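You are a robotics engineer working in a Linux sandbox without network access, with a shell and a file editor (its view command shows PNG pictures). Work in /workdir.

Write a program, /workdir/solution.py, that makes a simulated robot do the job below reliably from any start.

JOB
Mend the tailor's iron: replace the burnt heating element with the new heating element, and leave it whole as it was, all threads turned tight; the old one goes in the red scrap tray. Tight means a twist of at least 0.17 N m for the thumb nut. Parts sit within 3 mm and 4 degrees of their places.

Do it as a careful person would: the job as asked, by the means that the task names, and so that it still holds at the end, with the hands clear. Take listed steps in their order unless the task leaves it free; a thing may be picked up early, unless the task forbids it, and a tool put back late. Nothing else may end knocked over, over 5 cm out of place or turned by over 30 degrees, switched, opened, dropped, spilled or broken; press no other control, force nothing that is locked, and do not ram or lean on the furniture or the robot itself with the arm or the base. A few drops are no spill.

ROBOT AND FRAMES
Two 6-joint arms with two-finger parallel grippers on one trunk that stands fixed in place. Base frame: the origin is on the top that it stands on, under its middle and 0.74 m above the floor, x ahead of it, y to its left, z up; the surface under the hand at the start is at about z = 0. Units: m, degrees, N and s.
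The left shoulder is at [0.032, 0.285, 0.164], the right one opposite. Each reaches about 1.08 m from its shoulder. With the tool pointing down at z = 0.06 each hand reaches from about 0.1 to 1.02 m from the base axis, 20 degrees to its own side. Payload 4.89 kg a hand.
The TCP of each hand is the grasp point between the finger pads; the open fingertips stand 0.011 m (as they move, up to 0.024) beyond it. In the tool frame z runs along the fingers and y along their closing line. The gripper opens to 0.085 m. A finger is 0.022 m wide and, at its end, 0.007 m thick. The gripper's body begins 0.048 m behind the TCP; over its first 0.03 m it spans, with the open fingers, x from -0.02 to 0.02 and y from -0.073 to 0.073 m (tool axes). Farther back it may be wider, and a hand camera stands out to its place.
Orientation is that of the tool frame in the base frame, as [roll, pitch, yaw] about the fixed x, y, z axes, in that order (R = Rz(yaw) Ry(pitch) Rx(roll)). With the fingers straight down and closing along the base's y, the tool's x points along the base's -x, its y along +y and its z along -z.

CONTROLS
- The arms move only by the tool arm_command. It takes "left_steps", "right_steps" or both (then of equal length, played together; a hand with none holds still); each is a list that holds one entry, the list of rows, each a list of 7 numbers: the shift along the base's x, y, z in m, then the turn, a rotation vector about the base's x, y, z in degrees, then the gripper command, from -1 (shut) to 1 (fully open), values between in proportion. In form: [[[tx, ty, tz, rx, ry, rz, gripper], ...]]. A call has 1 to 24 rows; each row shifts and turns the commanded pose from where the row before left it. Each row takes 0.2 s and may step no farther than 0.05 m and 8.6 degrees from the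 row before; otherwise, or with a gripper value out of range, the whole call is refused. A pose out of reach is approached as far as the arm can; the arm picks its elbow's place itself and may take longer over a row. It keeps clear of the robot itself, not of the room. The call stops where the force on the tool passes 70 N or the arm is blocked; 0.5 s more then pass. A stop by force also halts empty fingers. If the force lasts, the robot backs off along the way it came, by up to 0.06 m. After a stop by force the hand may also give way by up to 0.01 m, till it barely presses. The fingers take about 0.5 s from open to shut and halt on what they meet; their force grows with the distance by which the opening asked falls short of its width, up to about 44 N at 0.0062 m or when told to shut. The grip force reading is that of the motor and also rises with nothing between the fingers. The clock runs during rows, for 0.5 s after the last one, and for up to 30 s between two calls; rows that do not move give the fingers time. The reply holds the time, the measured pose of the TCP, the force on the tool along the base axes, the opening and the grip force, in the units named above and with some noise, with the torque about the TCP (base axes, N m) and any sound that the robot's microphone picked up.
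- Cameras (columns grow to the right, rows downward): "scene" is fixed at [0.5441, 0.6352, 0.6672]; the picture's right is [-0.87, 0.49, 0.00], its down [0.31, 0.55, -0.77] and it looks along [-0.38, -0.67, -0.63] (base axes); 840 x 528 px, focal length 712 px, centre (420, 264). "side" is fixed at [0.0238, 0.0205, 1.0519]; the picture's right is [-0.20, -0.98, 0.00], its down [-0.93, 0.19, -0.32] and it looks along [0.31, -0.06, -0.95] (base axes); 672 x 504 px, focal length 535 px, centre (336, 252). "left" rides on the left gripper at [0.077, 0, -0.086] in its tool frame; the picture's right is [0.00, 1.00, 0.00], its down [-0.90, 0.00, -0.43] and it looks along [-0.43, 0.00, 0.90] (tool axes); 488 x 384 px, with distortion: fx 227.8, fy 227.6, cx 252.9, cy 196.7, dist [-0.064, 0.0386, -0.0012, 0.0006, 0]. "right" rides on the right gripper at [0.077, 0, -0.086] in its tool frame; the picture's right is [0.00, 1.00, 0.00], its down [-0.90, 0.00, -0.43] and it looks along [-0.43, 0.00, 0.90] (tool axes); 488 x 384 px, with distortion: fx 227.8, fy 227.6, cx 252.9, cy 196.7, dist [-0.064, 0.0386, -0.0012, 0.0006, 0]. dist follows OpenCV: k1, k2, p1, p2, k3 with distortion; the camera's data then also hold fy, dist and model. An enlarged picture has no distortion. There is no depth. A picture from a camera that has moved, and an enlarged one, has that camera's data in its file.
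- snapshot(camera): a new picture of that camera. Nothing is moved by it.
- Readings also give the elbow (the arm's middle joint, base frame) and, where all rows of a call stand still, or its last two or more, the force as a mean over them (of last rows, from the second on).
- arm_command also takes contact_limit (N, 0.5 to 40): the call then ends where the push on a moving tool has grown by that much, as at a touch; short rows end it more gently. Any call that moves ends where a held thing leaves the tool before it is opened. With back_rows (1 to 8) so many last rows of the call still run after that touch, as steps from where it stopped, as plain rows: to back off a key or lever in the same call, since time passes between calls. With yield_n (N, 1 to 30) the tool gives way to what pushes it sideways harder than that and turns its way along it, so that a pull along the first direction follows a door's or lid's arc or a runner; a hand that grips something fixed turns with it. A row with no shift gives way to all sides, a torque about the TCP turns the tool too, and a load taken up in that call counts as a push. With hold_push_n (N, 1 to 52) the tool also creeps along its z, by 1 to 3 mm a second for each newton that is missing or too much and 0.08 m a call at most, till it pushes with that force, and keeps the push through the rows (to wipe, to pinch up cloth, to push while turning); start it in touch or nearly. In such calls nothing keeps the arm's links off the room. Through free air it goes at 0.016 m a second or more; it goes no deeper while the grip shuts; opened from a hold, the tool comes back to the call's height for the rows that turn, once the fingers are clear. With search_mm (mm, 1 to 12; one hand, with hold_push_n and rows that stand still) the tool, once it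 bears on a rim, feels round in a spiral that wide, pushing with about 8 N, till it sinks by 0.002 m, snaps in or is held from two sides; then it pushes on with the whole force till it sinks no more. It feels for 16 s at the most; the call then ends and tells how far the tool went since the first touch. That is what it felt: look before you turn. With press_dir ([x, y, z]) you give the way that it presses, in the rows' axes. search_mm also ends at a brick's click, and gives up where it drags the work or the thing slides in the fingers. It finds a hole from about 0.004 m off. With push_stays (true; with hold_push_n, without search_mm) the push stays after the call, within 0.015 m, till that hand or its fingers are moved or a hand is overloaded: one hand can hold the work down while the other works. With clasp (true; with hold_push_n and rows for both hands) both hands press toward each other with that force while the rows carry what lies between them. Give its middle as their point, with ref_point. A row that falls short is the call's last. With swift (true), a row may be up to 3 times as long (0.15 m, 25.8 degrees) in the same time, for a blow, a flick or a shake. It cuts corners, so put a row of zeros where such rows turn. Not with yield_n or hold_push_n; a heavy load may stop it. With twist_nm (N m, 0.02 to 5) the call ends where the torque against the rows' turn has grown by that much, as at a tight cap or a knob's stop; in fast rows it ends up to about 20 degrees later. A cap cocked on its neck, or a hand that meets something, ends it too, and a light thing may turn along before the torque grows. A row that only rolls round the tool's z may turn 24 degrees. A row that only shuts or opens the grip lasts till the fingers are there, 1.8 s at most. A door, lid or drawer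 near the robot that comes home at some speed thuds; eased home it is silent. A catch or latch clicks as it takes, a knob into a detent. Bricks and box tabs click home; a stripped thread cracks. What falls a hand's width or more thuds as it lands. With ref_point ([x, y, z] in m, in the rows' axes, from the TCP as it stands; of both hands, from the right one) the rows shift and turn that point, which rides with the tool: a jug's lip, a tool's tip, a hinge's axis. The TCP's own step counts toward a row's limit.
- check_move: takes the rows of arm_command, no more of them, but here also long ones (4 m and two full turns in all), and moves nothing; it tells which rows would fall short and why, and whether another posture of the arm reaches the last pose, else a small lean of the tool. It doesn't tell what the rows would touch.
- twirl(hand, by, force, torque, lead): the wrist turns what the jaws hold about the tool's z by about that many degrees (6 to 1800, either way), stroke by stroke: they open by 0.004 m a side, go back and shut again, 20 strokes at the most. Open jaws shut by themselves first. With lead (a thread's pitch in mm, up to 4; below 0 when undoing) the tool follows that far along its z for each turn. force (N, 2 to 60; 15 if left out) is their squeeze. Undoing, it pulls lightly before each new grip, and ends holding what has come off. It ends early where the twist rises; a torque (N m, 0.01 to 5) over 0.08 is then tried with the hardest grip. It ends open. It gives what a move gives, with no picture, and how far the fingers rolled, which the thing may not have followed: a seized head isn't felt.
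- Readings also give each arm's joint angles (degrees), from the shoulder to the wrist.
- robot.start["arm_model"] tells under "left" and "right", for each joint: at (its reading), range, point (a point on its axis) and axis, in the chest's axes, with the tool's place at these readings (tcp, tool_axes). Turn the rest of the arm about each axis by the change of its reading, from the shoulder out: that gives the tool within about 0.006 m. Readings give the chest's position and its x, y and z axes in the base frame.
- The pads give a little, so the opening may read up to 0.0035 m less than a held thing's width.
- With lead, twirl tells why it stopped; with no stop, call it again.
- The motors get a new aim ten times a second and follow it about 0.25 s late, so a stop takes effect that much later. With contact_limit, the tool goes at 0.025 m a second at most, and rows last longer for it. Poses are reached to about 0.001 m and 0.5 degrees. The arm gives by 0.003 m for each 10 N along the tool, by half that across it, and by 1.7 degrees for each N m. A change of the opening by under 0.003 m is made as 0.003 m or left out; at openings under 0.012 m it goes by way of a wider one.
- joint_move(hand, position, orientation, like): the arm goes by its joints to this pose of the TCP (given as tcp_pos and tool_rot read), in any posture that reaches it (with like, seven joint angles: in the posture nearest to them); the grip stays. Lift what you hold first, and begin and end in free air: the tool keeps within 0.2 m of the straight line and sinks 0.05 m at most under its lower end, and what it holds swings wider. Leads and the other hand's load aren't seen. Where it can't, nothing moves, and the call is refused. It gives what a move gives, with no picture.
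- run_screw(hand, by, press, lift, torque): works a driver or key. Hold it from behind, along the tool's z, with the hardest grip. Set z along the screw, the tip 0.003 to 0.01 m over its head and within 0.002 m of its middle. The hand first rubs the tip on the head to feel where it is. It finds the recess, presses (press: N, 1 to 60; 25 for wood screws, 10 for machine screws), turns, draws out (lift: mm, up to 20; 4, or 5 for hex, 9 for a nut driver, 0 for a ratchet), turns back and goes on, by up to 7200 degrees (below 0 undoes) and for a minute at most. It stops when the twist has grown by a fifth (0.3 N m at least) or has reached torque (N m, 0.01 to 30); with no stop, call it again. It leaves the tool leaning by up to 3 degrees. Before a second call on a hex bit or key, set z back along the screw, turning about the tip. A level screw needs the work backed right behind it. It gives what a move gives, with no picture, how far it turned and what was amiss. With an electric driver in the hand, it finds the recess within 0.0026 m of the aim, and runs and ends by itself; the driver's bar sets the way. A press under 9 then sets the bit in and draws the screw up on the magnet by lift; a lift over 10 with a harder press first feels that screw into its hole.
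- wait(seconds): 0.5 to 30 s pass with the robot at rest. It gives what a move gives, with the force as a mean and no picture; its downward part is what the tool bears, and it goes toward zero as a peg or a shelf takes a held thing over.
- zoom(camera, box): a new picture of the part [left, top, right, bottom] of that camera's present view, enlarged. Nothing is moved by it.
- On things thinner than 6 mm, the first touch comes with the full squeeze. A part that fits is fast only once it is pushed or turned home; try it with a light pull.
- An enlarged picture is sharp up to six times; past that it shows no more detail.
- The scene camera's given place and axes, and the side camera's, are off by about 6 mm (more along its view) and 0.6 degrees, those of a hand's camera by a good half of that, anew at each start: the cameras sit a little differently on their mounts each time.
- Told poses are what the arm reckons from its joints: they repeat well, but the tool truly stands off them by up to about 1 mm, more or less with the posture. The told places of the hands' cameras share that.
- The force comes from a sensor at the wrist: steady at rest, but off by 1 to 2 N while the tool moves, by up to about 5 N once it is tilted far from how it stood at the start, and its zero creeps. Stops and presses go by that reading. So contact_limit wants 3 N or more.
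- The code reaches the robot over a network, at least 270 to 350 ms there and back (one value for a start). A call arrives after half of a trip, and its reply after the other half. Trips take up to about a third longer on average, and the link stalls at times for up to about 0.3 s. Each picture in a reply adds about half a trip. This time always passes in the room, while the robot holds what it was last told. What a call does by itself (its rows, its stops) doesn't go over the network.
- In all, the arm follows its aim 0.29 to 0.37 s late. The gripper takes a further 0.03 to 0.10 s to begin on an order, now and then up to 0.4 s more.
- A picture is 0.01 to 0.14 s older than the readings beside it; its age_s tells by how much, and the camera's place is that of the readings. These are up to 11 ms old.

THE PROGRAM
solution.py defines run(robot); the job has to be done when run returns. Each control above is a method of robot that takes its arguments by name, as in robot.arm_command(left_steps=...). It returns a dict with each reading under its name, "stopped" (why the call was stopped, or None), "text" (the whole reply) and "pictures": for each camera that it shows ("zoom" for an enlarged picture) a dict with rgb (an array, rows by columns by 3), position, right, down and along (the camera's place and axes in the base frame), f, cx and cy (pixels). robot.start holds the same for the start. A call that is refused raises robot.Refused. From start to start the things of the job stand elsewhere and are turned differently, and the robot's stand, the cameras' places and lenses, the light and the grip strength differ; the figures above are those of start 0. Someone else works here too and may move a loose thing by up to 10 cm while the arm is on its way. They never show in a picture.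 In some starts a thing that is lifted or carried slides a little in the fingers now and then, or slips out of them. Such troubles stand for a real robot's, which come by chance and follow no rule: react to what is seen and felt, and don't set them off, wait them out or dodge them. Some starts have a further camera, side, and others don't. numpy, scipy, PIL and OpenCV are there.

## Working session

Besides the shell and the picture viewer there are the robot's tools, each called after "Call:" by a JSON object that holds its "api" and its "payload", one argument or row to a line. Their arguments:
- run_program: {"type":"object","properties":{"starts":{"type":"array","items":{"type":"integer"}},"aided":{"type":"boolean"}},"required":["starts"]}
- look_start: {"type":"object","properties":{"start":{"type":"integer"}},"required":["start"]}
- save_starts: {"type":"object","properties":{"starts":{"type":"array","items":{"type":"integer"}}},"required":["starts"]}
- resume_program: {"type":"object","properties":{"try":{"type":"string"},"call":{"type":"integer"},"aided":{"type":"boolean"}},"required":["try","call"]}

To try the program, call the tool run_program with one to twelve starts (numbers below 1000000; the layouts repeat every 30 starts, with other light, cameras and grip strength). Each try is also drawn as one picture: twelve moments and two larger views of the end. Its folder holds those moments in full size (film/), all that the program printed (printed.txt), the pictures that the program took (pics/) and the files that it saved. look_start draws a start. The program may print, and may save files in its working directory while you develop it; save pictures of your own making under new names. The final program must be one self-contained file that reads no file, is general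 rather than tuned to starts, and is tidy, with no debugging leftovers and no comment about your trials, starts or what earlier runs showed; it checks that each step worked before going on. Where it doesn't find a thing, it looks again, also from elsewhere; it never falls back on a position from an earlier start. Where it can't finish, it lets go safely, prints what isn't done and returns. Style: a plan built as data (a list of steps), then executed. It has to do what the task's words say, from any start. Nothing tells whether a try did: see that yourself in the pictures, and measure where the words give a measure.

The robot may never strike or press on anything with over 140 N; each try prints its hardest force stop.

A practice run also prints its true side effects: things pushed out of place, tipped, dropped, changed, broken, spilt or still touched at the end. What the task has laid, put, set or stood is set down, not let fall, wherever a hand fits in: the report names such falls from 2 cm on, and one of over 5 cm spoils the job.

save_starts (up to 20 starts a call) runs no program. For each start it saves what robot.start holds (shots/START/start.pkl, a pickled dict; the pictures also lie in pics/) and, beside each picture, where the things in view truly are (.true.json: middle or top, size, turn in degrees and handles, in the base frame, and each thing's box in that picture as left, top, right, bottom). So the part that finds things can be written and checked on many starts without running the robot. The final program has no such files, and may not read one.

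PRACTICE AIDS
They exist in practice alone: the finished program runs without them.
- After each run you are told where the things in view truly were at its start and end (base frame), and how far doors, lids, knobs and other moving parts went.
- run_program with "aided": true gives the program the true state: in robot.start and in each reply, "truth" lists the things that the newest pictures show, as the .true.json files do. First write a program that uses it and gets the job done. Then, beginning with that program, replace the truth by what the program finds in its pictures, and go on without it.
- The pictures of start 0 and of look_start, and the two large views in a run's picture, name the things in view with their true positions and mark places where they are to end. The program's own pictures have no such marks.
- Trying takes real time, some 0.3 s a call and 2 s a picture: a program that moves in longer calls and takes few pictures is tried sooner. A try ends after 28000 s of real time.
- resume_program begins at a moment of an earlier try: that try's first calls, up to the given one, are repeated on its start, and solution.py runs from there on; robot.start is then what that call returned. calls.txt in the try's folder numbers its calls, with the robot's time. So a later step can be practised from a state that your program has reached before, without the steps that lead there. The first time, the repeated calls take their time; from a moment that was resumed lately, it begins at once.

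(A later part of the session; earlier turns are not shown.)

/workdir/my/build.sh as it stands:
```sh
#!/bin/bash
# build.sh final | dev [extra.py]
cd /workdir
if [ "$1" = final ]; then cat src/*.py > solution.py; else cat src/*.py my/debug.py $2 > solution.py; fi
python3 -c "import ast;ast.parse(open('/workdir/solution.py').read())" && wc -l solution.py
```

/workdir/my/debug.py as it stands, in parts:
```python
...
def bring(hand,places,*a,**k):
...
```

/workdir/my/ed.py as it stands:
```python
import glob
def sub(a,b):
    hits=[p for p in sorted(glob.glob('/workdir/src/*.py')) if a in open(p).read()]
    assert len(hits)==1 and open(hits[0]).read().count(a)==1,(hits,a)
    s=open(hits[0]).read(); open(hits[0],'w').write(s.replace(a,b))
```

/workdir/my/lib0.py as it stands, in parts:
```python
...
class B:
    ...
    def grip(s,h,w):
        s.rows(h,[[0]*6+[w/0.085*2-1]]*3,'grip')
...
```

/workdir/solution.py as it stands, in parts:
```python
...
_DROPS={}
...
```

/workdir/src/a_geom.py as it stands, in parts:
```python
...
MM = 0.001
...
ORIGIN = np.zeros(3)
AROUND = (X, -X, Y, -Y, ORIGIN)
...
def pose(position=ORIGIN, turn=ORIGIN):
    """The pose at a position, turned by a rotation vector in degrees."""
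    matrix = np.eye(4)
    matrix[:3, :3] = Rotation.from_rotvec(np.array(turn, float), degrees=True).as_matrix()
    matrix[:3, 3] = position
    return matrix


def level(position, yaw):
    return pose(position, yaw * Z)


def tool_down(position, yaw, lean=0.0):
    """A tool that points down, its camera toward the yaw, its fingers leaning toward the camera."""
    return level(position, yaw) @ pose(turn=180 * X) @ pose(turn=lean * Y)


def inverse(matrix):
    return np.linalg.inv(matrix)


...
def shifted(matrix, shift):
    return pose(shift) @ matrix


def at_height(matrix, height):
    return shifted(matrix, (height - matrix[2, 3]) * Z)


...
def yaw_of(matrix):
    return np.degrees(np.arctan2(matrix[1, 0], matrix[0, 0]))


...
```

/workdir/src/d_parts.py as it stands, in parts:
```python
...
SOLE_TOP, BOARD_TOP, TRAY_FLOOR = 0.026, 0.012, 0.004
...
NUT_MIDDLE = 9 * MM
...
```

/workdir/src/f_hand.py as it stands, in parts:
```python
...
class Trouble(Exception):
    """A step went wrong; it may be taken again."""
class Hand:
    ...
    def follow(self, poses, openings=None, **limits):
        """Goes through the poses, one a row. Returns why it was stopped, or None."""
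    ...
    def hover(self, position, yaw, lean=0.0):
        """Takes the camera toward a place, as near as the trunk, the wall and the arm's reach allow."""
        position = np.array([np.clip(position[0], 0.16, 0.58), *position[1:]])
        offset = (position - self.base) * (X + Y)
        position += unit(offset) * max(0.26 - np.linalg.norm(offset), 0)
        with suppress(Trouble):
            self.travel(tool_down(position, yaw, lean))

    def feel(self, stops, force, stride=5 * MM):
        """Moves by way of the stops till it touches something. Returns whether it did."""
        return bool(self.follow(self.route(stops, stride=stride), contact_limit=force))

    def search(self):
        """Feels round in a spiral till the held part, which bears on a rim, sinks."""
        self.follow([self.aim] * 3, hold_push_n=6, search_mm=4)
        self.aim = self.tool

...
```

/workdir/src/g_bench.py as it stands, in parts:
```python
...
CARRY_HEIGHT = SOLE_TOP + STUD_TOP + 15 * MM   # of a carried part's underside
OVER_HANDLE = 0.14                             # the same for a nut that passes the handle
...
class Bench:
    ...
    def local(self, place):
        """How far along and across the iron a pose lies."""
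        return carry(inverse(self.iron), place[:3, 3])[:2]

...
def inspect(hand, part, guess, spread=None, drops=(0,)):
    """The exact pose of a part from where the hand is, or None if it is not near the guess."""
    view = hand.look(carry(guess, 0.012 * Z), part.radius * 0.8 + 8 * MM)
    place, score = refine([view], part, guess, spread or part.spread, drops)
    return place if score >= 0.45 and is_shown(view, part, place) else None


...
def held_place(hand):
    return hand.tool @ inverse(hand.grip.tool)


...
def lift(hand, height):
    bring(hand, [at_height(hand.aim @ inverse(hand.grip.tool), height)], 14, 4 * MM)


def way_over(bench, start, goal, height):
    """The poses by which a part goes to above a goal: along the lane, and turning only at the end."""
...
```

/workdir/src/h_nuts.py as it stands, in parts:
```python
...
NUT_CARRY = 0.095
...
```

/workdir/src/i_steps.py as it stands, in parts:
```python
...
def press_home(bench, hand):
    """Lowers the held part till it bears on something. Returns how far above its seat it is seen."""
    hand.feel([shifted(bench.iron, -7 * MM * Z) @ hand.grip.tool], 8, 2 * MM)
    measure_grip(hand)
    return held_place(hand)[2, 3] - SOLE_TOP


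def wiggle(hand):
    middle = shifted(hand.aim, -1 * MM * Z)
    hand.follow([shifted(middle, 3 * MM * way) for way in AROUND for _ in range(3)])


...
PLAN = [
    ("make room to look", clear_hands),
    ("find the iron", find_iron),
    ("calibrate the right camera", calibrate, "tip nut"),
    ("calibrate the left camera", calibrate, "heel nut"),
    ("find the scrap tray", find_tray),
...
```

```bash
cd /workdir; for d in runs/026_* runs/029_* runs/031_*; do echo "$d:"; awk '/^=====/{s=$2} s==11' $d/log.txt | grep -v "zoom\|check_move\|locate\|measure_" | tail -n 12 | grep -A20 -m1 "contact_limit': 8" | python3 -c "
import sys,re
for l in sys.stdin:
    m=re.search(r'# refine hood (\[.*?\]) y([-\d.]+) t([-\d.]+) s([\d.]+)',l)
    if m: print('      vis',m[1],m[2],'t',m[3],'s',m[4]); continue
    m=re.search(r'^(\d+) \S+ l (\d+) d (\[.*?\]).*-> (\[.*?\]) (\[.*?\]) F (\[.*?\]) T (\[.*?\])',l)
    if m: print('  ',*m.groups())
"; done 2>&1 | cut -c1-170 | head -150
```

```text
runs/026_start0:
   354 24 [-0.1, 0.1, -46.5] [240.4, -15.7, 118.3] [179.5, 0.2, 90.0] [-0.6, -0.2, -4.0] [0.02, -0.1, 0.01]
   355 8 [-0.0, 0.0, -15.5] [240.5, -16.0, 108.9] [179.6, -0.2, 90.0] [-1.1, -0.6, -2.7] [0.13, -0.21, -0.03]
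      vis [240.9, -16.7, 25.8] -90.0 t 0.7 s 0.89
   357 2 [0.0, 0.0, 0.0] [240.4, -16.0, 108.9] [179.5, -0.2, 90.0] [-0.9, -0.2, 0.4] [0.04, -0.12, 0.0]
   358 4 [0.0, 0.0, 100.0] [240.2, -15.2, 208.6] [179.4, 0.0, 90.0] [-0.7, -0.3, 0.2] [0.05, -0.1, 0.0]
      vis [240.5, -15.9, 26.1] -90.0 t 0.5 s 0.90
runs/026_start16:
   423 24 [0.0, 0.2, -46.5] [288.6, 33.4, 119.1] [179.5, -0.4, 90.2] [-0.7, 0.3, -4.3] [-0.1, -0.1, 0.02]
   424 8 [0.0, 0.1, -15.5] [288.7, 33.3, 109.4] [179.4, -0.6, 90.2] [-0.7, 0.5, -2.7] [-0.21, -0.22, 0.05]
      vis [289.0, 34.4, 26.0] -89.7 t 0.5 s 0.91
   426 2 [0.0, 0.0, 0.0] [288.8, 33.3, 109.4] [179.5, -0.1, 90.2] [-0.4, 0.3, 0.4] [-0.08, -0.03, 0.0]
   427 4 [0.0, 0.0, 100.0] [289.1, 33.5, 209.5] [179.4, -0.1, 90.2] [-0.8, 0.4, 0.1] [-0.09, -0.11, -0.01]
      vis [288.8, 36.9, 27.2] -89.7 t 0.8 s 0.85
runs/026_start2:
   500 24 [0.2, -0.2, -47.8] [289.9, -68.1, 116.1] [180.0, 0.1, 89.9] [0.1, -1.2, -4.2] [0.17, 0.04, -0.02]
   501 7 [0.0, -0.0, -13.9] [290.0, -68.5, 109.1] [179.9, -0.2, 90.0] [-0.1, 0.1, -1.4] [-0.1, 0.16, -0.04]
      vis [291.0, -68.7, 25.8] -90.2 t 0.6 s 0.82
   503 2 [0.0, 0.0, 0.0] [290.0, -68.6, 109.1] [179.9, -0.2, 90.0] [-0.1, -0.8, -0.2] [0.09, 0.01, -0.01]
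   504 4 [0.0, 0.0, 100.0] [289.8, -67.9, 209.4] [179.9, -0.2, 90.0] [0.2, -1.1, -0.7] [0.15, 0.05, -0.03]
      vis [290.8, -66.6, 27.5] -90.2 t 0.9 s 0.86
runs/026_start28:
   293 24 [0.0, -0.2, -48.0] [289.6, -115.9, 115.4] [179.6, 0.3, 89.9] [-0.1, -0.7, -3.4] [0.04, -0.06, -0.01]
   294 7 [0.0, -0.1, -14.0] [290.1, -116.5, 108.0] [179.6, -0.1, 89.9] [-0.2, -1.1, -1.9] [0.09, -0.1, 0.03]
      vis [290.9, -115.5, 26.3] -89.6 t 0.2 s 0.88
   296 2 [0.0, 0.0, 0.0] [290.1, -116.5, 108.0] [179.6, -0.2, 89.9] [-0.1, 0.2, 1.1] [-0.03, 0.0, 0.01]
   297 4 [0.0, 0.0, 100.0] [289.8, -116.3, 208.6] [179.5, 0.0, 89.9] [-0.1, 0.1, 0.0] [-0.03, 0.0, 0.0]
      vis [291.1, -117.4, 26.0] -89.6 t 0.5 s 0.88
runs/029_start13:
   288 24 [0.2, 0.0, -46.5] [239.5, -19.3, 118.5] [-179.9, 0.1, 90.6] [1.3, 0.3, -4.5] [-0.06, 0.18, 0.01]
   289 8 [0.1, 0.0, -15.5] [239.7, -19.3, 109.4] [-179.9, -0.3, 90.4] [1.2, -0.1, -3.9] [0.05, 0.1, 0.03]
      vis [240.4, -18.3, 25.9] -89.2 t 0.5 s 0.90
   291 2 [0.0, 0.0, 0.0] [239.7, -19.4, 109.4] [-179.9, -0.3, 90.4] [0.8, 0.3, 0.2] [-0.02, 0.11, 0.0]
   292 4 [0.0, 0.0, 100.0] [239.3, -19.1, 209.9] [-179.9, -0.3, 90.4] [1.0, 0.2, -0.5] [-0.02, 0.14, -0.01]
      vis [240.6, -18.6, 26.2] -89.2 t 0.5 s 0.85
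runs/029_start21:
   292 24 [0.0, 0.2, -46.6] [238.7, 31.6, 118.5] [179.8, 0.1, 90.4] [0.3, 0.0, -4.4] [0.02, 0.01, 0.01]
   293 8 [0.0, 0.1, -15.5] [239.1, 31.8, 109.0] [179.8, -0.1, 90.4] [-0.1, -0.3, -2.7] [0.1, 0.0, 0.0]
      vis [239.4, 33.3, 26.0] -89.5 t 0.5 s 0.78
   295 2 [0.0, 0.0, 0.0] [239.1, 31.7, 108.9] [179.8, 0.0, 90.4] [0.1, 0.6, 0.5] [-0.04, -0.03, 0.0]
   296 4 [0.0, 0.0, 100.0] [238.7, 31.9, 208.8] [179.7, 0.0, 90.4] [0.1, 0.4, -0.4] [-0.03, -0.01, -0.01]
      vis [239.0, 33.1, 26.1] -89.4 t 0.7 s 0.81
runs/029_start22:
   284 24 [-0.1, 0.1, -47.9] [289.1, 30.4, 115.4] [179.6, 0.0, 89.9] [-0.3, -0.6, -4.6] [0.05, -0.05, -0.01]
   285 7 [-0.0, 0.0, -14.0] [289.4, 30.1, 108.6] [179.8, -0.4, 90.0] [0.1, -0.6, -2.5] [0.25, 0.09, -0.01]
      vis [288.9, 31.7, 25.6] -90.4 t 0.5 s 0.84
   287 2 [0.0, 0.0, 0.0] [289.4, 30.1, 108.6] [179.7, -0.4, 90.0] [-0.2, -0.4, -0.4] [0.04, -0.02, 0.01]
   288 4 [0.0, 0.0, 100.0] [289.1, 30.4, 208.7] [179.7, -0.3, 90.0] [-0.2, -0.7, -0.9] [0.1, -0.04, 0.0]
      vis [288.8, 31.2, 25.7] -90.4 t 0.4 s 0.85
runs/029_start27:
runs/029_start4:
   281 24 [-0.2, 0.3, -48.0] [289.5, -72.0, 116.7] [180.0, -0.3, 90.3] [0.8, 0.2, -3.5] [-0.05, 0.12, 0.02]
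   282 7 [-0.1, 0.1, -14.0] [289.3, -71.8, 109.4] [180.0, -0.4, 90.3] [0.9, 0.1, -0.8] [0.2, 0.21, 0.07]
      vis [289.2, -68.9, 26.4] -89.5 t 0.2 s 0.89
   284 2 [0.0, 0.0, 0.0] [289.3, -71.8, 109.4] [180.0, -0.4, 90.3] [0.9, 0.3, 1.2] [-0.04, 0.12, 0.04]
   285 4 [0.0, 0.0, 100.0] [289.1, -71.5, 209.0] [179.9, -0.2, 90.3] [1.0, 0.4, 0.9] [-0.06, 0.13, -0.01]
      vis [289.5, -70.2, 26.5] -89.5 t 0.6 s 0.89
runs/029_start8:
   299 24 [0.2, -0.2, -46.8] [288.1, 30.0, 123.9] [178.2, -1.0, 89.9] [0.5, -0.8, -4.8] [0.08, 0.06, 0.04]
   300 8 [0.1, -0.1, -15.6] [288.6, 29.8, 114.0] [178.3, -1.2, 90.0] [0.9, -0.3, -4.5] [0.02, 0.11, 0.03]
      vis [288.8, 30.6, 26.1] -90.2 t 0.5 s 0.72
   302 2 [0.0, 0.0, 0.0] [288.6, 29.8, 114.0] [178.3, -1.2, 89.9] [0.0, -0.4, -0.2] [0.06, 0.0, 0.03]
   303 4 [0.0, 0.0, 100.0] [288.4, 30.0, 214.5] [178.3, -1.2, 89.9] [0.2, -0.8, -0.6] [0.11, 0.01, 0.01]
      vis [288.6, 30.2, 26.2] -90.1 t 0.8 s 0.84
runs/031_start14:
   301 24 [0.1, -0.2, -47.8] [289.8, -15.9, 116.3] [179.1, 0.0, 89.8] [-0.8, 0.6, 0.0] [0.06, -0.08, 0.02]
   302 7 [0.0, -0.1, -13.9] [289.7, -15.9, 116.3] [179.1, 0.0, 89.8] [-1.0, -0.4, -1.8] [0.03, -0.2, 0.08]
      vis [288.7, -16.4, 27.8] -90.5 t 0.5 s 0.89
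   304 15 [0.0, 0.0, -1.0] [289.1, -16.3, 115.2] [179.5, -0.1, 89.7] [0.0, -0.3, -4.1] [0.11, -0.03, 0.04]
   305 4 [1.4, -0.1, -7.0] [289.9, -16.0, 114.4] [179.3, -0.2, 89.8] [-0.8, -1.3, -5.3] [0.16, -0.11, 0.03]
      vis [289.8, -15.3, 26.2] -90.4 t 0.7 s 0.87
   307 2 [0.0, 0.0, 0.0] [289.7, -16.0, 114.3] [178.8, -0.3, 89.8] [-0.6, 0.6, -0.5] [-0.04, -0.06, -0.02]
   308 4 [0.0, 0.0, 100.0] [289.6, -16.2, 214.6] [178.8, -0.3, 89.8] [0.1, 0.5, -0.7] [-0.04, 0.04, -0.03]
      vis [289.5, -15.9, 26.3] -90.4 t 0.6 s 0.87
runs/031_start17:
   441 24 [0.0, -0.3, -46.7] [289.9, 34.0, 119.8] [-179.8, -0.3, 90.4] [0.1, 0.2, -3.7] [-0.03, -0.02, 0.01]
   442 8 [0.0, -0.1, -15.6] [289.9, 33.5, 111.6] [-179.8, -0.2, 90.5] [-0.1, -0.2, -2.0] [-0.03, -0.1, -0.01]
      vis [288.7, 33.0, 28.1] -89.4 t 0.6 s 0.68
   444 15 [0.0, 0.0, -1.0] [289.5, 33.9, 111.4] [-179.8, -0.3, 90.5] [0.1, 0.6, -2.8] [-0.01, 0.01, -0.01]
   445 5 [-0.6, -0.2, -8.1] [289.4, 33.9, 111.4] [-179.9, -0.4, 90.5] [0.4, 0.4, -2.2] [-0.09, 0.03, 0.08]
      vis [288.7, 35.9, 28.5] -89.6 t 1.2 s 0.66
   447 15 [0.0, 0.0, -1.0] [289.5, 34.3, 111.0] [179.7, -0.5, 90.4] [-0.5, -0.2, -0.6] [-0.08, -0.19, -0.09]
   448 5 [-0.9, -3.7, -7.7] [289.5, 33.6, 111.2] [179.8, -0.9, 90.5] [-0.1, 1.3, -2.3] [-0.39, -0.06, 0.04]
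      vis [288.9, 32.9, 28.1] -89.4 t 0.5 s 0.67
   450 2 [0.0, 0.0, 0.0] [290.3, 34.4, 110.8] [179.8, -1.0, 90.5] [0.3, 0.0, 0.7] [0.0, 0.03, 0.0]
   451 4 [0.0, 0.0, 100.0] [289.9, 34.5, 210.4] [179.8, -1.4, 90.5] [0.7, 0.6, 0.5] [-0.09, 0.09, -0.01]
      vis [288.7, 32.9, 28.3] -89.4 t 0.3 s 0.80
runs/031_start20:
   402 24 [-0.1, 0.0, -47.9] [239.3, 31.6, 116.0] [179.6, -0.3, 89.3] [0.3, -0.3, -4.2] [0.03, 0.03, 0.01]
   403 7 [-0.0, 0.0, -14.0] [239.9, 31.1, 111.2] [179.7, 0.0, 89.3] [-0.3, -1.2, -3.2] [0.31, -0.19, -0.01]
      vis [239.2, 29.7, 27.8] -90.7 t 0.4 s 0.81
   405 15 [0.0, 0.0, -1.0] [239.3, 31.2, 110.1] [179.6, -0.1, 89.4] [0.2, -1.2, -2.5] [0.22, 0.0, -0.03]
   406 4 [0.7, 0.5, -7.8] [239.5, 31.1, 109.0] [179.5, -0.3, 89.5] [-0.9, -0.6, -1.0] [0.36, -0.15, 0.04]
      vis [239.0, 33.5, 26.7] -90.4 t 0.1 s 0.77
   408 2 [0.0, 0.0, 0.0] [239.5, 31.0, 109.0] [179.6, -0.3, 89.5] [-0.5, -0.4, 0.7] [0.08, -0.08, 0.0]
   409 4 [0.0, 0.0, 100.0] [239.1, 31.8, 209.1] [179.6, -0.3, 89.5] [-0.4, -0.8, -0.4] [0.14, -0.07, 0.0]
      vis [239.0, 31.3, 26.3] -90.4 t 0.9 s 0.83
runs/031_start27:
   325 24 [0.2, 0.0, -48.0] [289.0, -19.4, 115.7] [-179.7, 0.0, 90.3] [0.5, 0.6, -4.2] [-0.11, 0.07, 0.01]
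   326 7 [0.1, 0.0, -14.0] [288.7, -18.7, 110.4] [-179.8, 0.3, 90.3] [0.5, 0.2, -3.6] [-0.01, 0.06, 0.01]
      vis [288.5, -19.7, 28.0] -89.5 t 0.6 s 0.83
   328 15 [0.0, 0.0, -1.0] [289.4, -18.8, 109.4] [-179.5, 0.0, 90.3] [0.2, -0.3, -4.0] [0.06, 0.06, 0.01]
   329 5 [-0.9, 1.2, -8.0] [289.1, -18.7, 108.5] [-179.8, -0.1, 90.4] [-0.5, 0.3, -1.0] [0.22, -0.03, 0.08]
      vis [288.8, -18.7, 25.8] -89.5 t 0.7 s 0.84
   331 2 [0.0, 0.0, 0.0] [289.1, -18.7, 108.6] [179.8, 0.1, 90.3] [0.4, 0.4, 0.5] [-0.04, 0.06, 0.0]
   332 4 [0.0, 0.0, 100.0] [288.8, -18.5, 208.6] [179.7, 0.2, 90.4] [0.2, 0.2, -0.2] [-0.02, 0.02, 0.0]
      vis [288.5, -17.3, 26.5] -89.5 t 0.8 s 0.89
runs/031_start29:
   319 24 [0.2, 0.0, -48.0] [289.9, -68.1, 115.7] [179.9, -0.2, 90.1] [0.8, 0.2, -4.2] [-0.04, 0.12, 0.02]
   320 7 [0.0, 0.0, -14.0] [289.9, -67.9, 109.0] [179.6, -0.3, 90.2] [0.1, 0.4, -0.9] [-0.13, 0.06, 0.02]
      vis [290.5, -67.8, 26.5] -89.7 t 2.4 s 0.85
   322 2 [0.0, 0.0, 0.0] [289.9, -68.0, 108.9] [-180.0, -0.6, 90.2] [0.0, -0.4, 1.3] [0.07, 0.01, 0.02]
   323 4 [0.0, 0.0, 100.0] [289.7, -67.9, 209.4] [-180.0, -0.5, 90.2] [0.4, -0.5, 0.0] [0.07, 0.06, 0.01]
      vis [289.0, -65.5, 28.1] -89.7 t 0.8 s 0.78
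runs/031_start5:
   301 24 [-0.1, -0.0, -46.7] [239.7, 32.5, 119.6] [179.8, -0.2, 89.7] [-0.4, -1.1, -4.0] [0.09, -0.05, 0.02]
   302 8 [-0.0, -0.0, -15.6] [240.0, 32.5, 110.7] [179.9, -0.3, 89.7] [-0.5, -1.4, -4.5] [0.14, -0.05, 0.0]
      vis [240.3, 33.0, 27.6] -90.2 t 0.6 s 0.86
   304 15 [0.0, 0.0, -1.0] [239.8, 32.7, 109.8] [179.8, -0.3, 89.7] [0.0, -1.5, -4.4] [0.13, 0.01, 0.02]
   305 4 [0.0, -2.4, -7.6] [239.8, 32.0, 109.2] [179.7, -0.9, 89.8] [-1.2, -1.1, -1.5] [0.35, -0.13, 0.07]
      vis [240.2, 32.0, 25.6] -90.1 t 0.5 s 0.84
   307 2 [0.0, 0.0, 0.0] [239.7, 32.9, 109.3] [179.7, -0.9, 89.7] [-0.5, -1.2, 0.1] [0.16, -0.04, 0.01]
   308 4 [0.0, 0.0, 100.0] [239.6, 32.6, 209.7] [179.7, -0.8, 89.7] [-0.4, -0.7, -0.1] [0.08, -0.04, -0.01]
      vis [240.2, 31.8, 25.9] -90.1 t 0.5 s 0.85
```

```bash
cd /workdir; cat > /tmp/e1.py <<'EOF'
import sys; sys.path.insert(0,'/workdir/my')
from ed import sub
sub('''def measure_grip(hand, spread=(3 * MM, 3 * MM, 4 * MM, 4, 4, 3)):
    """Sets the grip right by where the camera sees the held part, which may have slid down."""
    part = hand.grip.thing.part
    place = inspect(hand, part, held_place(hand), spread, (0, 6 * MM, 12 * MM))
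    if place is None:
        raise Trouble(f"the {part.name} is not seen in the hand")
    hand.grip = replace(hand.grip, tool=inverse(place) @ hand.tool)
''','''def seen_in_hand(hand, spread=IN_HAND):
    """Where the camera sees the held part, which may have slid down."""
    part = hand.grip.thing.part
    place = inspect(hand, part, held_place(hand), spread, (0, 6 * MM, 12 * MM))
    if place is None:
        raise Trouble(f"the {part.name} is not seen in the hand")
    return place


def measure_grip(hand, spread=IN_HAND):
    hand.grip = replace(hand.grip, tool=inverse(seen_in_hand(hand, spread)) @ hand.tool)
''')
sub('''UPRIGHT = (5 * MM, 5 * MM, 0, 0, 0, 0)
''','''UPRIGHT = (5 * MM, 5 * MM, 0, 0, 0, 0)
IN_HAND = (3 * MM, 3 * MM, 4 * MM, 4, 4, 3)
''')
sub('''    hand.feel([shifted(bench.iron, -7 * MM * Z) @ hand.grip.tool], 8, 2 * MM)
    measure_grip(hand)
    return held_place(hand)[2, 3] - SOLE_TOP
''','''    hand.feel([at_height(hand.aim, (bench.iron @ hand.grip.tool)[2, 3] - 7 * MM)], 8, 2 * MM)
    return seen_in_hand(hand)[2, 3] - SOLE_TOP
''')
sub('''    for _ in range(3):
        measure_grip(hand)
        bring(hand, [at_height(bench.iron, height) for height in (CARRY_HEIGHT, CARRY_HEIGHT - 8 * MM)])
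        short = press_home(bench, hand)
        for _ in range(2):
            if 1 * MM < short < 0.03:
                wiggle(hand)
                short = press_home(bench, hand)
        if short < 3 * MM:
            return True
        lift(hand, CARRY_HEIGHT)
    return False
''','''    for tolerance in (1.1 * MM, 1.7 * MM, 3 * MM):
        measure_grip(hand)
        bring(hand, [at_height(bench.iron, height) for height in (CARRY_HEIGHT, CARRY_HEIGHT - 8 * MM)])
        short = press_home(bench, hand)
        for nudge, ease in product(NUDGES, (wiggle, back_off)):
            if tolerance < short < 0.03:
                ease(hand, bench.iron @ nudge @ hand.grip.tool)
                short = press_home(bench, hand)
        if short <= tolerance:
            return True
        lift(hand, CARRY_HEIGHT)
    return False
''')
sub('''def wiggle(hand):
    middle = shifted(hand.aim, -1 * MM * Z)
    hand.follow([shifted(middle, 3 * MM * way) for way in AROUND for _ in range(3)])
''','''def wiggle(hand, tool):
    """Rubs a part that has caught on an edge to and fro, and ends over the given pose."""
    middle = at_height(tool, hand.aim[2, 3] - 1 * MM)
    hand.follow([shifted(middle, 3 * MM * way) for way in AROUND for _ in range(3)])


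def back_off(hand, tool):
    """Lifts a part that has caught on an edge a little, to over the given pose."""
    hand.follow([at_height(tool, hand.aim[2, 3] + 7 * MM)] * 3)
''')
sub('''def find_part(bench, thing):''','''NUDGES = [level((along * MM, across * MM, 0), 0.6 * across)
          for along, across in ((0, 0), (1, -1), (1, 1), (-1.5, 0), (2, 0))]


def find_part(bench, thing):''')
# nuts: carried and turned with the tool upright
sub('''def nut_way(bench, start, goal):
    alongs = [bench.local(place)[0] for place in (start, goal)]
    height = OVER_HANDLE if min(alongs) < 0.085 and max(alongs) > -0.085 else NUT_CARRY
    return way_over(bench, start, goal, height + NUT_MIDDLE * (1 - start[2, 2]))
''','''def under_upright_tool(grip, place):
    """A held nut's pose once the tool has swung about it to point straight down."""
    swung = tool_down(ORIGIN, yaw_of(place @ grip.tool)) @ inverse(grip.tool)
    return shifted(swung, (place - swung)[:3, 3])


def nut_way(bench, grip, start, goal):
    """The poses by which a nut goes to above a goal. The tool leans only at the way's two ends."""
    alongs = [bench.local(place)[0] for place in (start, goal)]
    height = OVER_HANDLE if min(alongs) < 0.085 and max(alongs) > -0.085 else NUT_CARRY
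    height += NUT_MIDDLE * (1 - start[2, 2])
    way = way_over(bench, under_upright_tool(grip, start), under_upright_tool(grip, goal), height)
    return [at_height(start, height), *way, at_height(goal, height)]
''')
sub('way = nut_way(bench, hand.aim @ inverse(hand.grip.tool), goal)','way = nut_way(bench, hand.grip, hand.aim @ inverse(hand.grip.tool), goal)')
sub('(*nut_way(bench, nut.place, goal), goal)]','(*nut_way(bench, grip, nut.place, goal), goal)]')
sub('''                nut.tried.append(down[-1])
''','''                nut.tried.append(down[-1])
                hand.hover(over[-1][:3, 3], yaw_of(over[-1]))
''')
sub('((-55, 55), (0, 55), (-280, -110))','((-55, 55), (0, 55), (-380, -110))')
sub('np.clip(position[0], 0.16, 0.58)','np.clip(position[0], 0.16, 0.55)')
sub('''    ("screw on the heel nut", fit_nut, "heel nut"),
    ("screw on the tip nut", fit_nut, "tip nut"),
''','''    ("screw on the tip nut", fit_nut, "tip nut"),
    ("screw on the heel nut", fit_nut, "heel nut"),
    ("see that the tip nut is still tight", fit_nut, "tip nut"),
''')
sub('''for offset in offsets])



def drum''','''for offset in offsets])


def drum''')
EOF
python3 /tmp/e1.py; cat my/x_drops.py
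```

```text
def _SETUP(robot):
    key=tuple(np.round(robot.start['left_tcp_pos'],2)[:2])
    name=min(_SCEN,key=lambda k:np.hypot(k[0]-key[0],k[1]-key[1]))
    _DROPS.update(_SCEN[name]); print('drops',_DROPS)
_MAXCALLS=1200
_MAXTROUBLE=9
```

```bash
cd /workdir; cat > my/x_rand.py <<'EOF'
def _SETUP(robot):
    rng=np.random.default_rng(int(abs(robot.start['left_tcp_pos'][0]*1e4)+abs(robot.start['right_tcp_pos'][1]*1e6)))
    for step in rng.choice([6,7,12,13],2,replace=False): _DROPS[int(step)]=[round(float(rng.uniform(0.1,1)),2)]
    print('drops',_DROPS)
_MAXCALLS=1200
_MAXTROUBLE=9
EOF
my/build.sh dev my/x_rand.py; python3 -m pyflakes solution.py 2>&1 | head; df -h /workdir | tail -1; du -sh runs data; free -m
```

```text
1665 solution.py
python3.13: No module named pyflakes
/dev/vda        252G  2.5G   79G   4% /
379M	runs
270M	data
               total        used        free      shared  buff/cache   available
Mem:            3984         322        3712          13         147        3662
Swap:              0           0           0
```

Call:
{"api": "run_program", "payload": {
  "starts": [17,29,25,31,33,36],
  "aided": true
}}

```text
start 17: the program ran to its end; ended at 671 s after 324 calls; force stops 0; side effects: scrap tray is still touched; picture: runs/033_start17/film.png
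truly, at the start (base frame, m): new heating element middle [0.362, -0.333, 0.022], turned -119.0 degrees; iron hood middle [0.29, 0.024, 0.076], turned -90.0 degrees; thumb nut middle [0.29, 0.126, 0.071], turned -90.0 degrees; thumb nut middle [0.29, -0.062, 0.071], turned -90.0 degrees; red scrap tray inside top [0.355, 0.295, 0.004], turned -90.0 degrees; leaflet middle [0.613, -0.018, 0.133], turned -89.0 degrees; element rest middle [0.33, -0.24, 0.007], turned -90.0 degrees; iron soleplate middle [0.29, 0.015, 0.043], turned -90.0 degrees; scrap tray middle [0.355, 0.295, 0.014], turned -90.0 degrees
truly, at the end (base frame, m): new heating element middle [0.362, -0.333, 0.022], turned -119.0 degrees; iron hood middle [0.29, 0.024, 0.076], turned -90.0 degrees; thumb nut middle [0.276, 0.24, 0.015], turned 45.0 degrees; thumb nut middle [0.29, -0.062, 0.071], turned -90.0 degrees; red scrap tray inside top [0.355, 0.295, 0.004], turned -90.0 degrees; scrap tray middle [0.355, 0.295, 0.014], turned -90.0 degrees; iron soleplate middle [0.29, 0.015, 0.043], turned -90.0 degrees; handwheel middle [0.265, 0.62, 0.022], turned -90.0 degrees; valve weight middle [0.345, 0.62, 0.027], turned -90.0 degrees; leaflet middle [0.613, -0.018, 0.133], turned -89.0 degrees; fittings board middle [0.305, 0.655, 0.009], turned -90.0 degrees; steam cock middle [0.265, 0.684, 0.034], turned -90.0 degrees
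drops {7: [0.5], 6: [0.65]}
[105] take off the heel nut: the part is no longer between the fingers
[136] take off the heel nut: the fingers met something beside the thumb nut
[155] take off the heel nut: the fingers met something beside the thumb nut
[174] take off the heel nut: the fingers met something beside the thumb nut
[193] take off the heel nut: the fingers met something beside the thumb nut
[212] take off the heel nut: the fingers met something beside the thumb nut
[235] take off the heel nut: the fingers met something beside the thumb nut
[259] take off the heel nut: the fingers met something beside the thumb nut
[286] take off the heel nut: the fingers met something beside the thumb nut
[324] the fingers met something beside the thumb nut
DEV STOP
calls 324 time 671.1 MB 178

start 29: the program ran to its end; ended at 2038 s after 677 calls; force stops 0; side effects: none; picture: runs/033_start29/film.png
truly, at the start (base frame, m): new heating element middle [0.281, -0.316, 0.026], turned -167.0 degrees; iron hood middle [0.29, -0.076, 0.076], turned -90.0 degrees; thumb nut middle [0.29, 0.026, 0.071], turned -90.0 degrees; thumb nut middle [0.29, -0.162, 0.071], turned -90.0 degrees; red scrap tray inside top [0.355, 0.195, 0.004], turned -90.0 degrees; leaflet middle [0.58, -0.232, 0.133], turned -85.0 degrees; element rest middle [0.33, -0.34, 0.007], turned -90.0 degrees; scrap tray middle [0.355, 0.195, 0.014], turned -90.0 degrees; iron soleplate middle [0.29, -0.085, 0.043], turned -90.0 degrees
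truly, at the end (base frame, m): new heating element middle [0.29, -0.082, 0.038], turned -90.0 degrees; iron hood middle [0.29, -0.074, 0.076], turned -90.0 degrees; thumb nut middle [0.29, 0.027, 0.071], turned -101.0 degrees; thumb nut middle [0.289, -0.161, 0.071], turned -173.0 degrees; burnt heating element middle [0.357, 0.196, 0.016], turned 180.0 degrees; red scrap tray inside top [0.355, 0.195, 0.004], turned -90.0 degrees; valve weight middle [0.345, 0.52, 0.027], turned -90.0 degrees; leaflet middle [0.58, -0.232, 0.133], turned -85.0 degrees; element rest middle [0.329, -0.34, 0.007], turned -90.0 degrees; handwheel middle [0.265, 0.52, 0.022], turned -90.0 degrees; safety valve middle [0.345, 0.59, 0.031], turned -90.0 degrees; steam cock middle [0.265, 0.584, 0.034], turned -90.0 degrees; fittings board middle [0.305, 0.555, 0.009], turned -90.0 degrees
drops {6: [0.74], 7: [0.49]}
[102] take off the heel nut: the part is no longer between the fingers
[199] take off the tip nut: the part is no longer between the fingers
The iron is mended.
calls 677 time 2038.0 MB 206

start 25: the program ran to its end; ended at 1829 s after 579 calls; force stops 0; side effects: none; picture: runs/033_start25/film.png
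truly, at the start (base frame, m): new heating element middle [0.228, -0.234, 0.023], turned 163.0 degrees; iron hood middle [0.29, 0.024, 0.076], turned -90.0 degrees; thumb nut middle [0.29, 0.126, 0.071], turned -90.0 degrees; thumb nut middle [0.29, -0.062, 0.071], turned -90.0 degrees; red scrap tray inside top [0.355, 0.295, 0.004], turned -90.0 degrees; leaflet middle [0.584, -0.106, 0.133], turned -92.0 degrees; scrap tray middle [0.355, 0.295, 0.014], turned -90.0 degrees; element rest middle [0.33, -0.24, 0.007], turned -90.0 degrees; iron soleplate middle [0.29, 0.015, 0.043], turned -90.0 degrees
truly, at the end (base frame, m): new heating element middle [0.291, 0.018, 0.038], turned -90.0 degrees; iron hood middle [0.29, 0.025, 0.076], turned -90.0 degrees; thumb nut middle [0.289, 0.127, 0.071], turned -84.0 degrees; thumb nut middle [0.29, -0.061, 0.071], turned -126.0 degrees; burnt heating element middle [0.355, 0.295, 0.016], turned 180.0 degrees; red scrap tray inside top [0.355, 0.295, 0.004], turned -90.0 degrees; scrap tray middle [0.355, 0.295, 0.014], turned -90.0 degrees; valve weight middle [0.345, 0.62, 0.027], turned -90.0 degrees
drops {6: [0.79], 12: [0.17]}
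[105] take off the heel nut: the part is no longer between the fingers
[278] put in the new element: the right hand fell short of its place
[355] screw on the tip nut: the part is no longer between the fingers
The iron is mended.
calls 579 time 1828.9 MB 205

start 31: the program ran to its end; ended at 2395 s after 828 calls; force stops 0; side effects: none; picture: runs/033_start31/film.png
truly, at the start (base frame, m): new heating element middle [0.333, -0.237, 0.024], turned 122.0 degrees; iron hood middle [0.29, 0.074, 0.076], turned -90.0 degrees; thumb nut middle [0.29, 0.176, 0.071], turned -90.0 degrees; thumb nut middle [0.29, -0.012, 0.071], turned -90.0 degrees; red scrap tray inside top [0.355, 0.345, 0.004], turned -90.0 degrees; leaflet middle [0.587, -0.053, 0.133], turned -92.0 degrees; element rest middle [0.33, -0.19, 0.007], turned -90.0 degrees; iron soleplate middle [0.29, 0.065, 0.043], turned -90.0 degrees
truly, at the end (base frame, m): new heating element middle [0.289, 0.067, 0.038], turned -91.0 degrees; iron hood middle [0.289, 0.073, 0.076], turned -90.0 degrees; thumb nut middle [0.29, 0.175, 0.071], turned 8.0 degrees; thumb nut middle [0.288, -0.013, 0.071], turned -37.0 degrees; burnt heating element middle [0.355, 0.345, 0.016], turned 180.0 degrees; red scrap tray inside top [0.355, 0.346, 0.004], turned -90.0 degrees; scrap tray middle [0.355, 0.346, 0.014], turned -90.0 degrees
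drops {7: [0.48], 13: [0.54]}
[177] take off the tip nut: the part is no longer between the fingers
[302] take off the tip nut: the part is no longer between the fingers
[626] screw on the heel nut: the part is no longer between the fingers
[643] screw on the heel nut: the fingers did not shut on the thumb nut
The iron is mended.
calls 828 time 2395.1 MB 206

start 33: the program ran to its end; ended at 1776 s after 549 calls; force stops 0; side effects: none; picture: runs/033_start33/film.png
truly, at the start (base frame, m): new heating element middle [0.231, -0.175, 0.023], turned 176.0 degrees; iron hood middle [0.29, 0.074, 0.076], turned -90.0 degrees; thumb nut middle [0.29, 0.176, 0.071], turned -90.0 degrees; thumb nut middle [0.29, -0.012, 0.071], turned -90.0 degrees; red scrap tray inside top [0.355, 0.345, 0.004], turned -90.0 degrees; leaflet middle [0.538, 0.014, 0.133], turned -96.0 degrees; iron soleplate middle [0.29, 0.065, 0.043], turned -90.0 degrees; scrap tray middle [0.355, 0.345, 0.014], turned -90.0 degrees; element rest middle [0.33, -0.19, 0.007], turned -90.0 degrees
truly, at the end (base frame, m): new heating element middle [0.289, 0.069, 0.038], turned -91.0 degrees; iron hood middle [0.289, 0.076, 0.076], turned -91.0 degrees; thumb nut middle [0.29, 0.177, 0.071], turned -130.0 degrees; thumb nut middle [0.288, -0.011, 0.071], turned 121.0 degrees; burnt heating element middle [0.354, 0.345, 0.016], turned 180.0 degrees; red scrap tray inside top [0.355, 0.346, 0.004], turned -90.0 degrees; scrap tray middle [0.355, 0.346, 0.014], turned -90.0 degrees
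drops {12: [0.98], 6: [0.32]}
[107] take off the heel nut: the part is no longer between the fingers
[283] put in the new element: the part is no longer between the fingers
[354] screw on the tip nut: the part is no longer between the fingers
The iron is mended.
calls 549 time 1776.1 MB 206

start 36: the program ran to its end; ended at 1912 s after 593 calls; force stops 0; side effects: none; picture: runs/033_start36/film.png
truly, at the start (base frame, m): new heating element middle [0.348, -0.447, 0.02], turned -49.0 degrees; iron hood middle [0.29, -0.076, 0.076], turned -90.0 degrees; thumb nut middle [0.29, 0.026, 0.071], turned -90.0 degrees; thumb nut middle [0.29, -0.162, 0.071], turned -90.0 degrees; red scrap tray inside top [0.355, 0.195, 0.004], turned -90.0 degrees; leaflet middle [0.597, -0.129, 0.133], turned -92.0 degrees; scrap tray middle [0.355, 0.195, 0.014], turned -90.0 degrees; element rest middle [0.33, -0.34, 0.007], turned -90.0 degrees
truly, at the end (base frame, m): new heating element middle [0.289, -0.082, 0.038], turned -90.0 degrees; iron hood middle [0.29, -0.076, 0.076], turned -90.0 degrees; thumb nut middle [0.29, 0.026, 0.071], turned -162.0 degrees; thumb nut middle [0.289, -0.162, 0.071], turned 17.0 degrees; burnt heating element middle [0.356, 0.196, 0.016], turned 180.0 degrees; red scrap tray inside top [0.355, 0.195, 0.004], turned -90.0 degrees; valve weight middle [0.345, 0.52, 0.027], turned -90.0 degrees; element rest middle [0.33, -0.34, 0.007], turned -90.0 degrees; fittings board middle [0.305, 0.555, 0.009], turned -90.0 degrees
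drops {12: [0.2], 7: [0.44]}
[175] take off the tip nut: the part is no longer between the fingers
[323] put on the hood: the fingers met something beside the hood
[365] screw on the tip nut: the part is no longer between the fingers
The iron is mended.
calls 593 time 1911.9 MB 207
```

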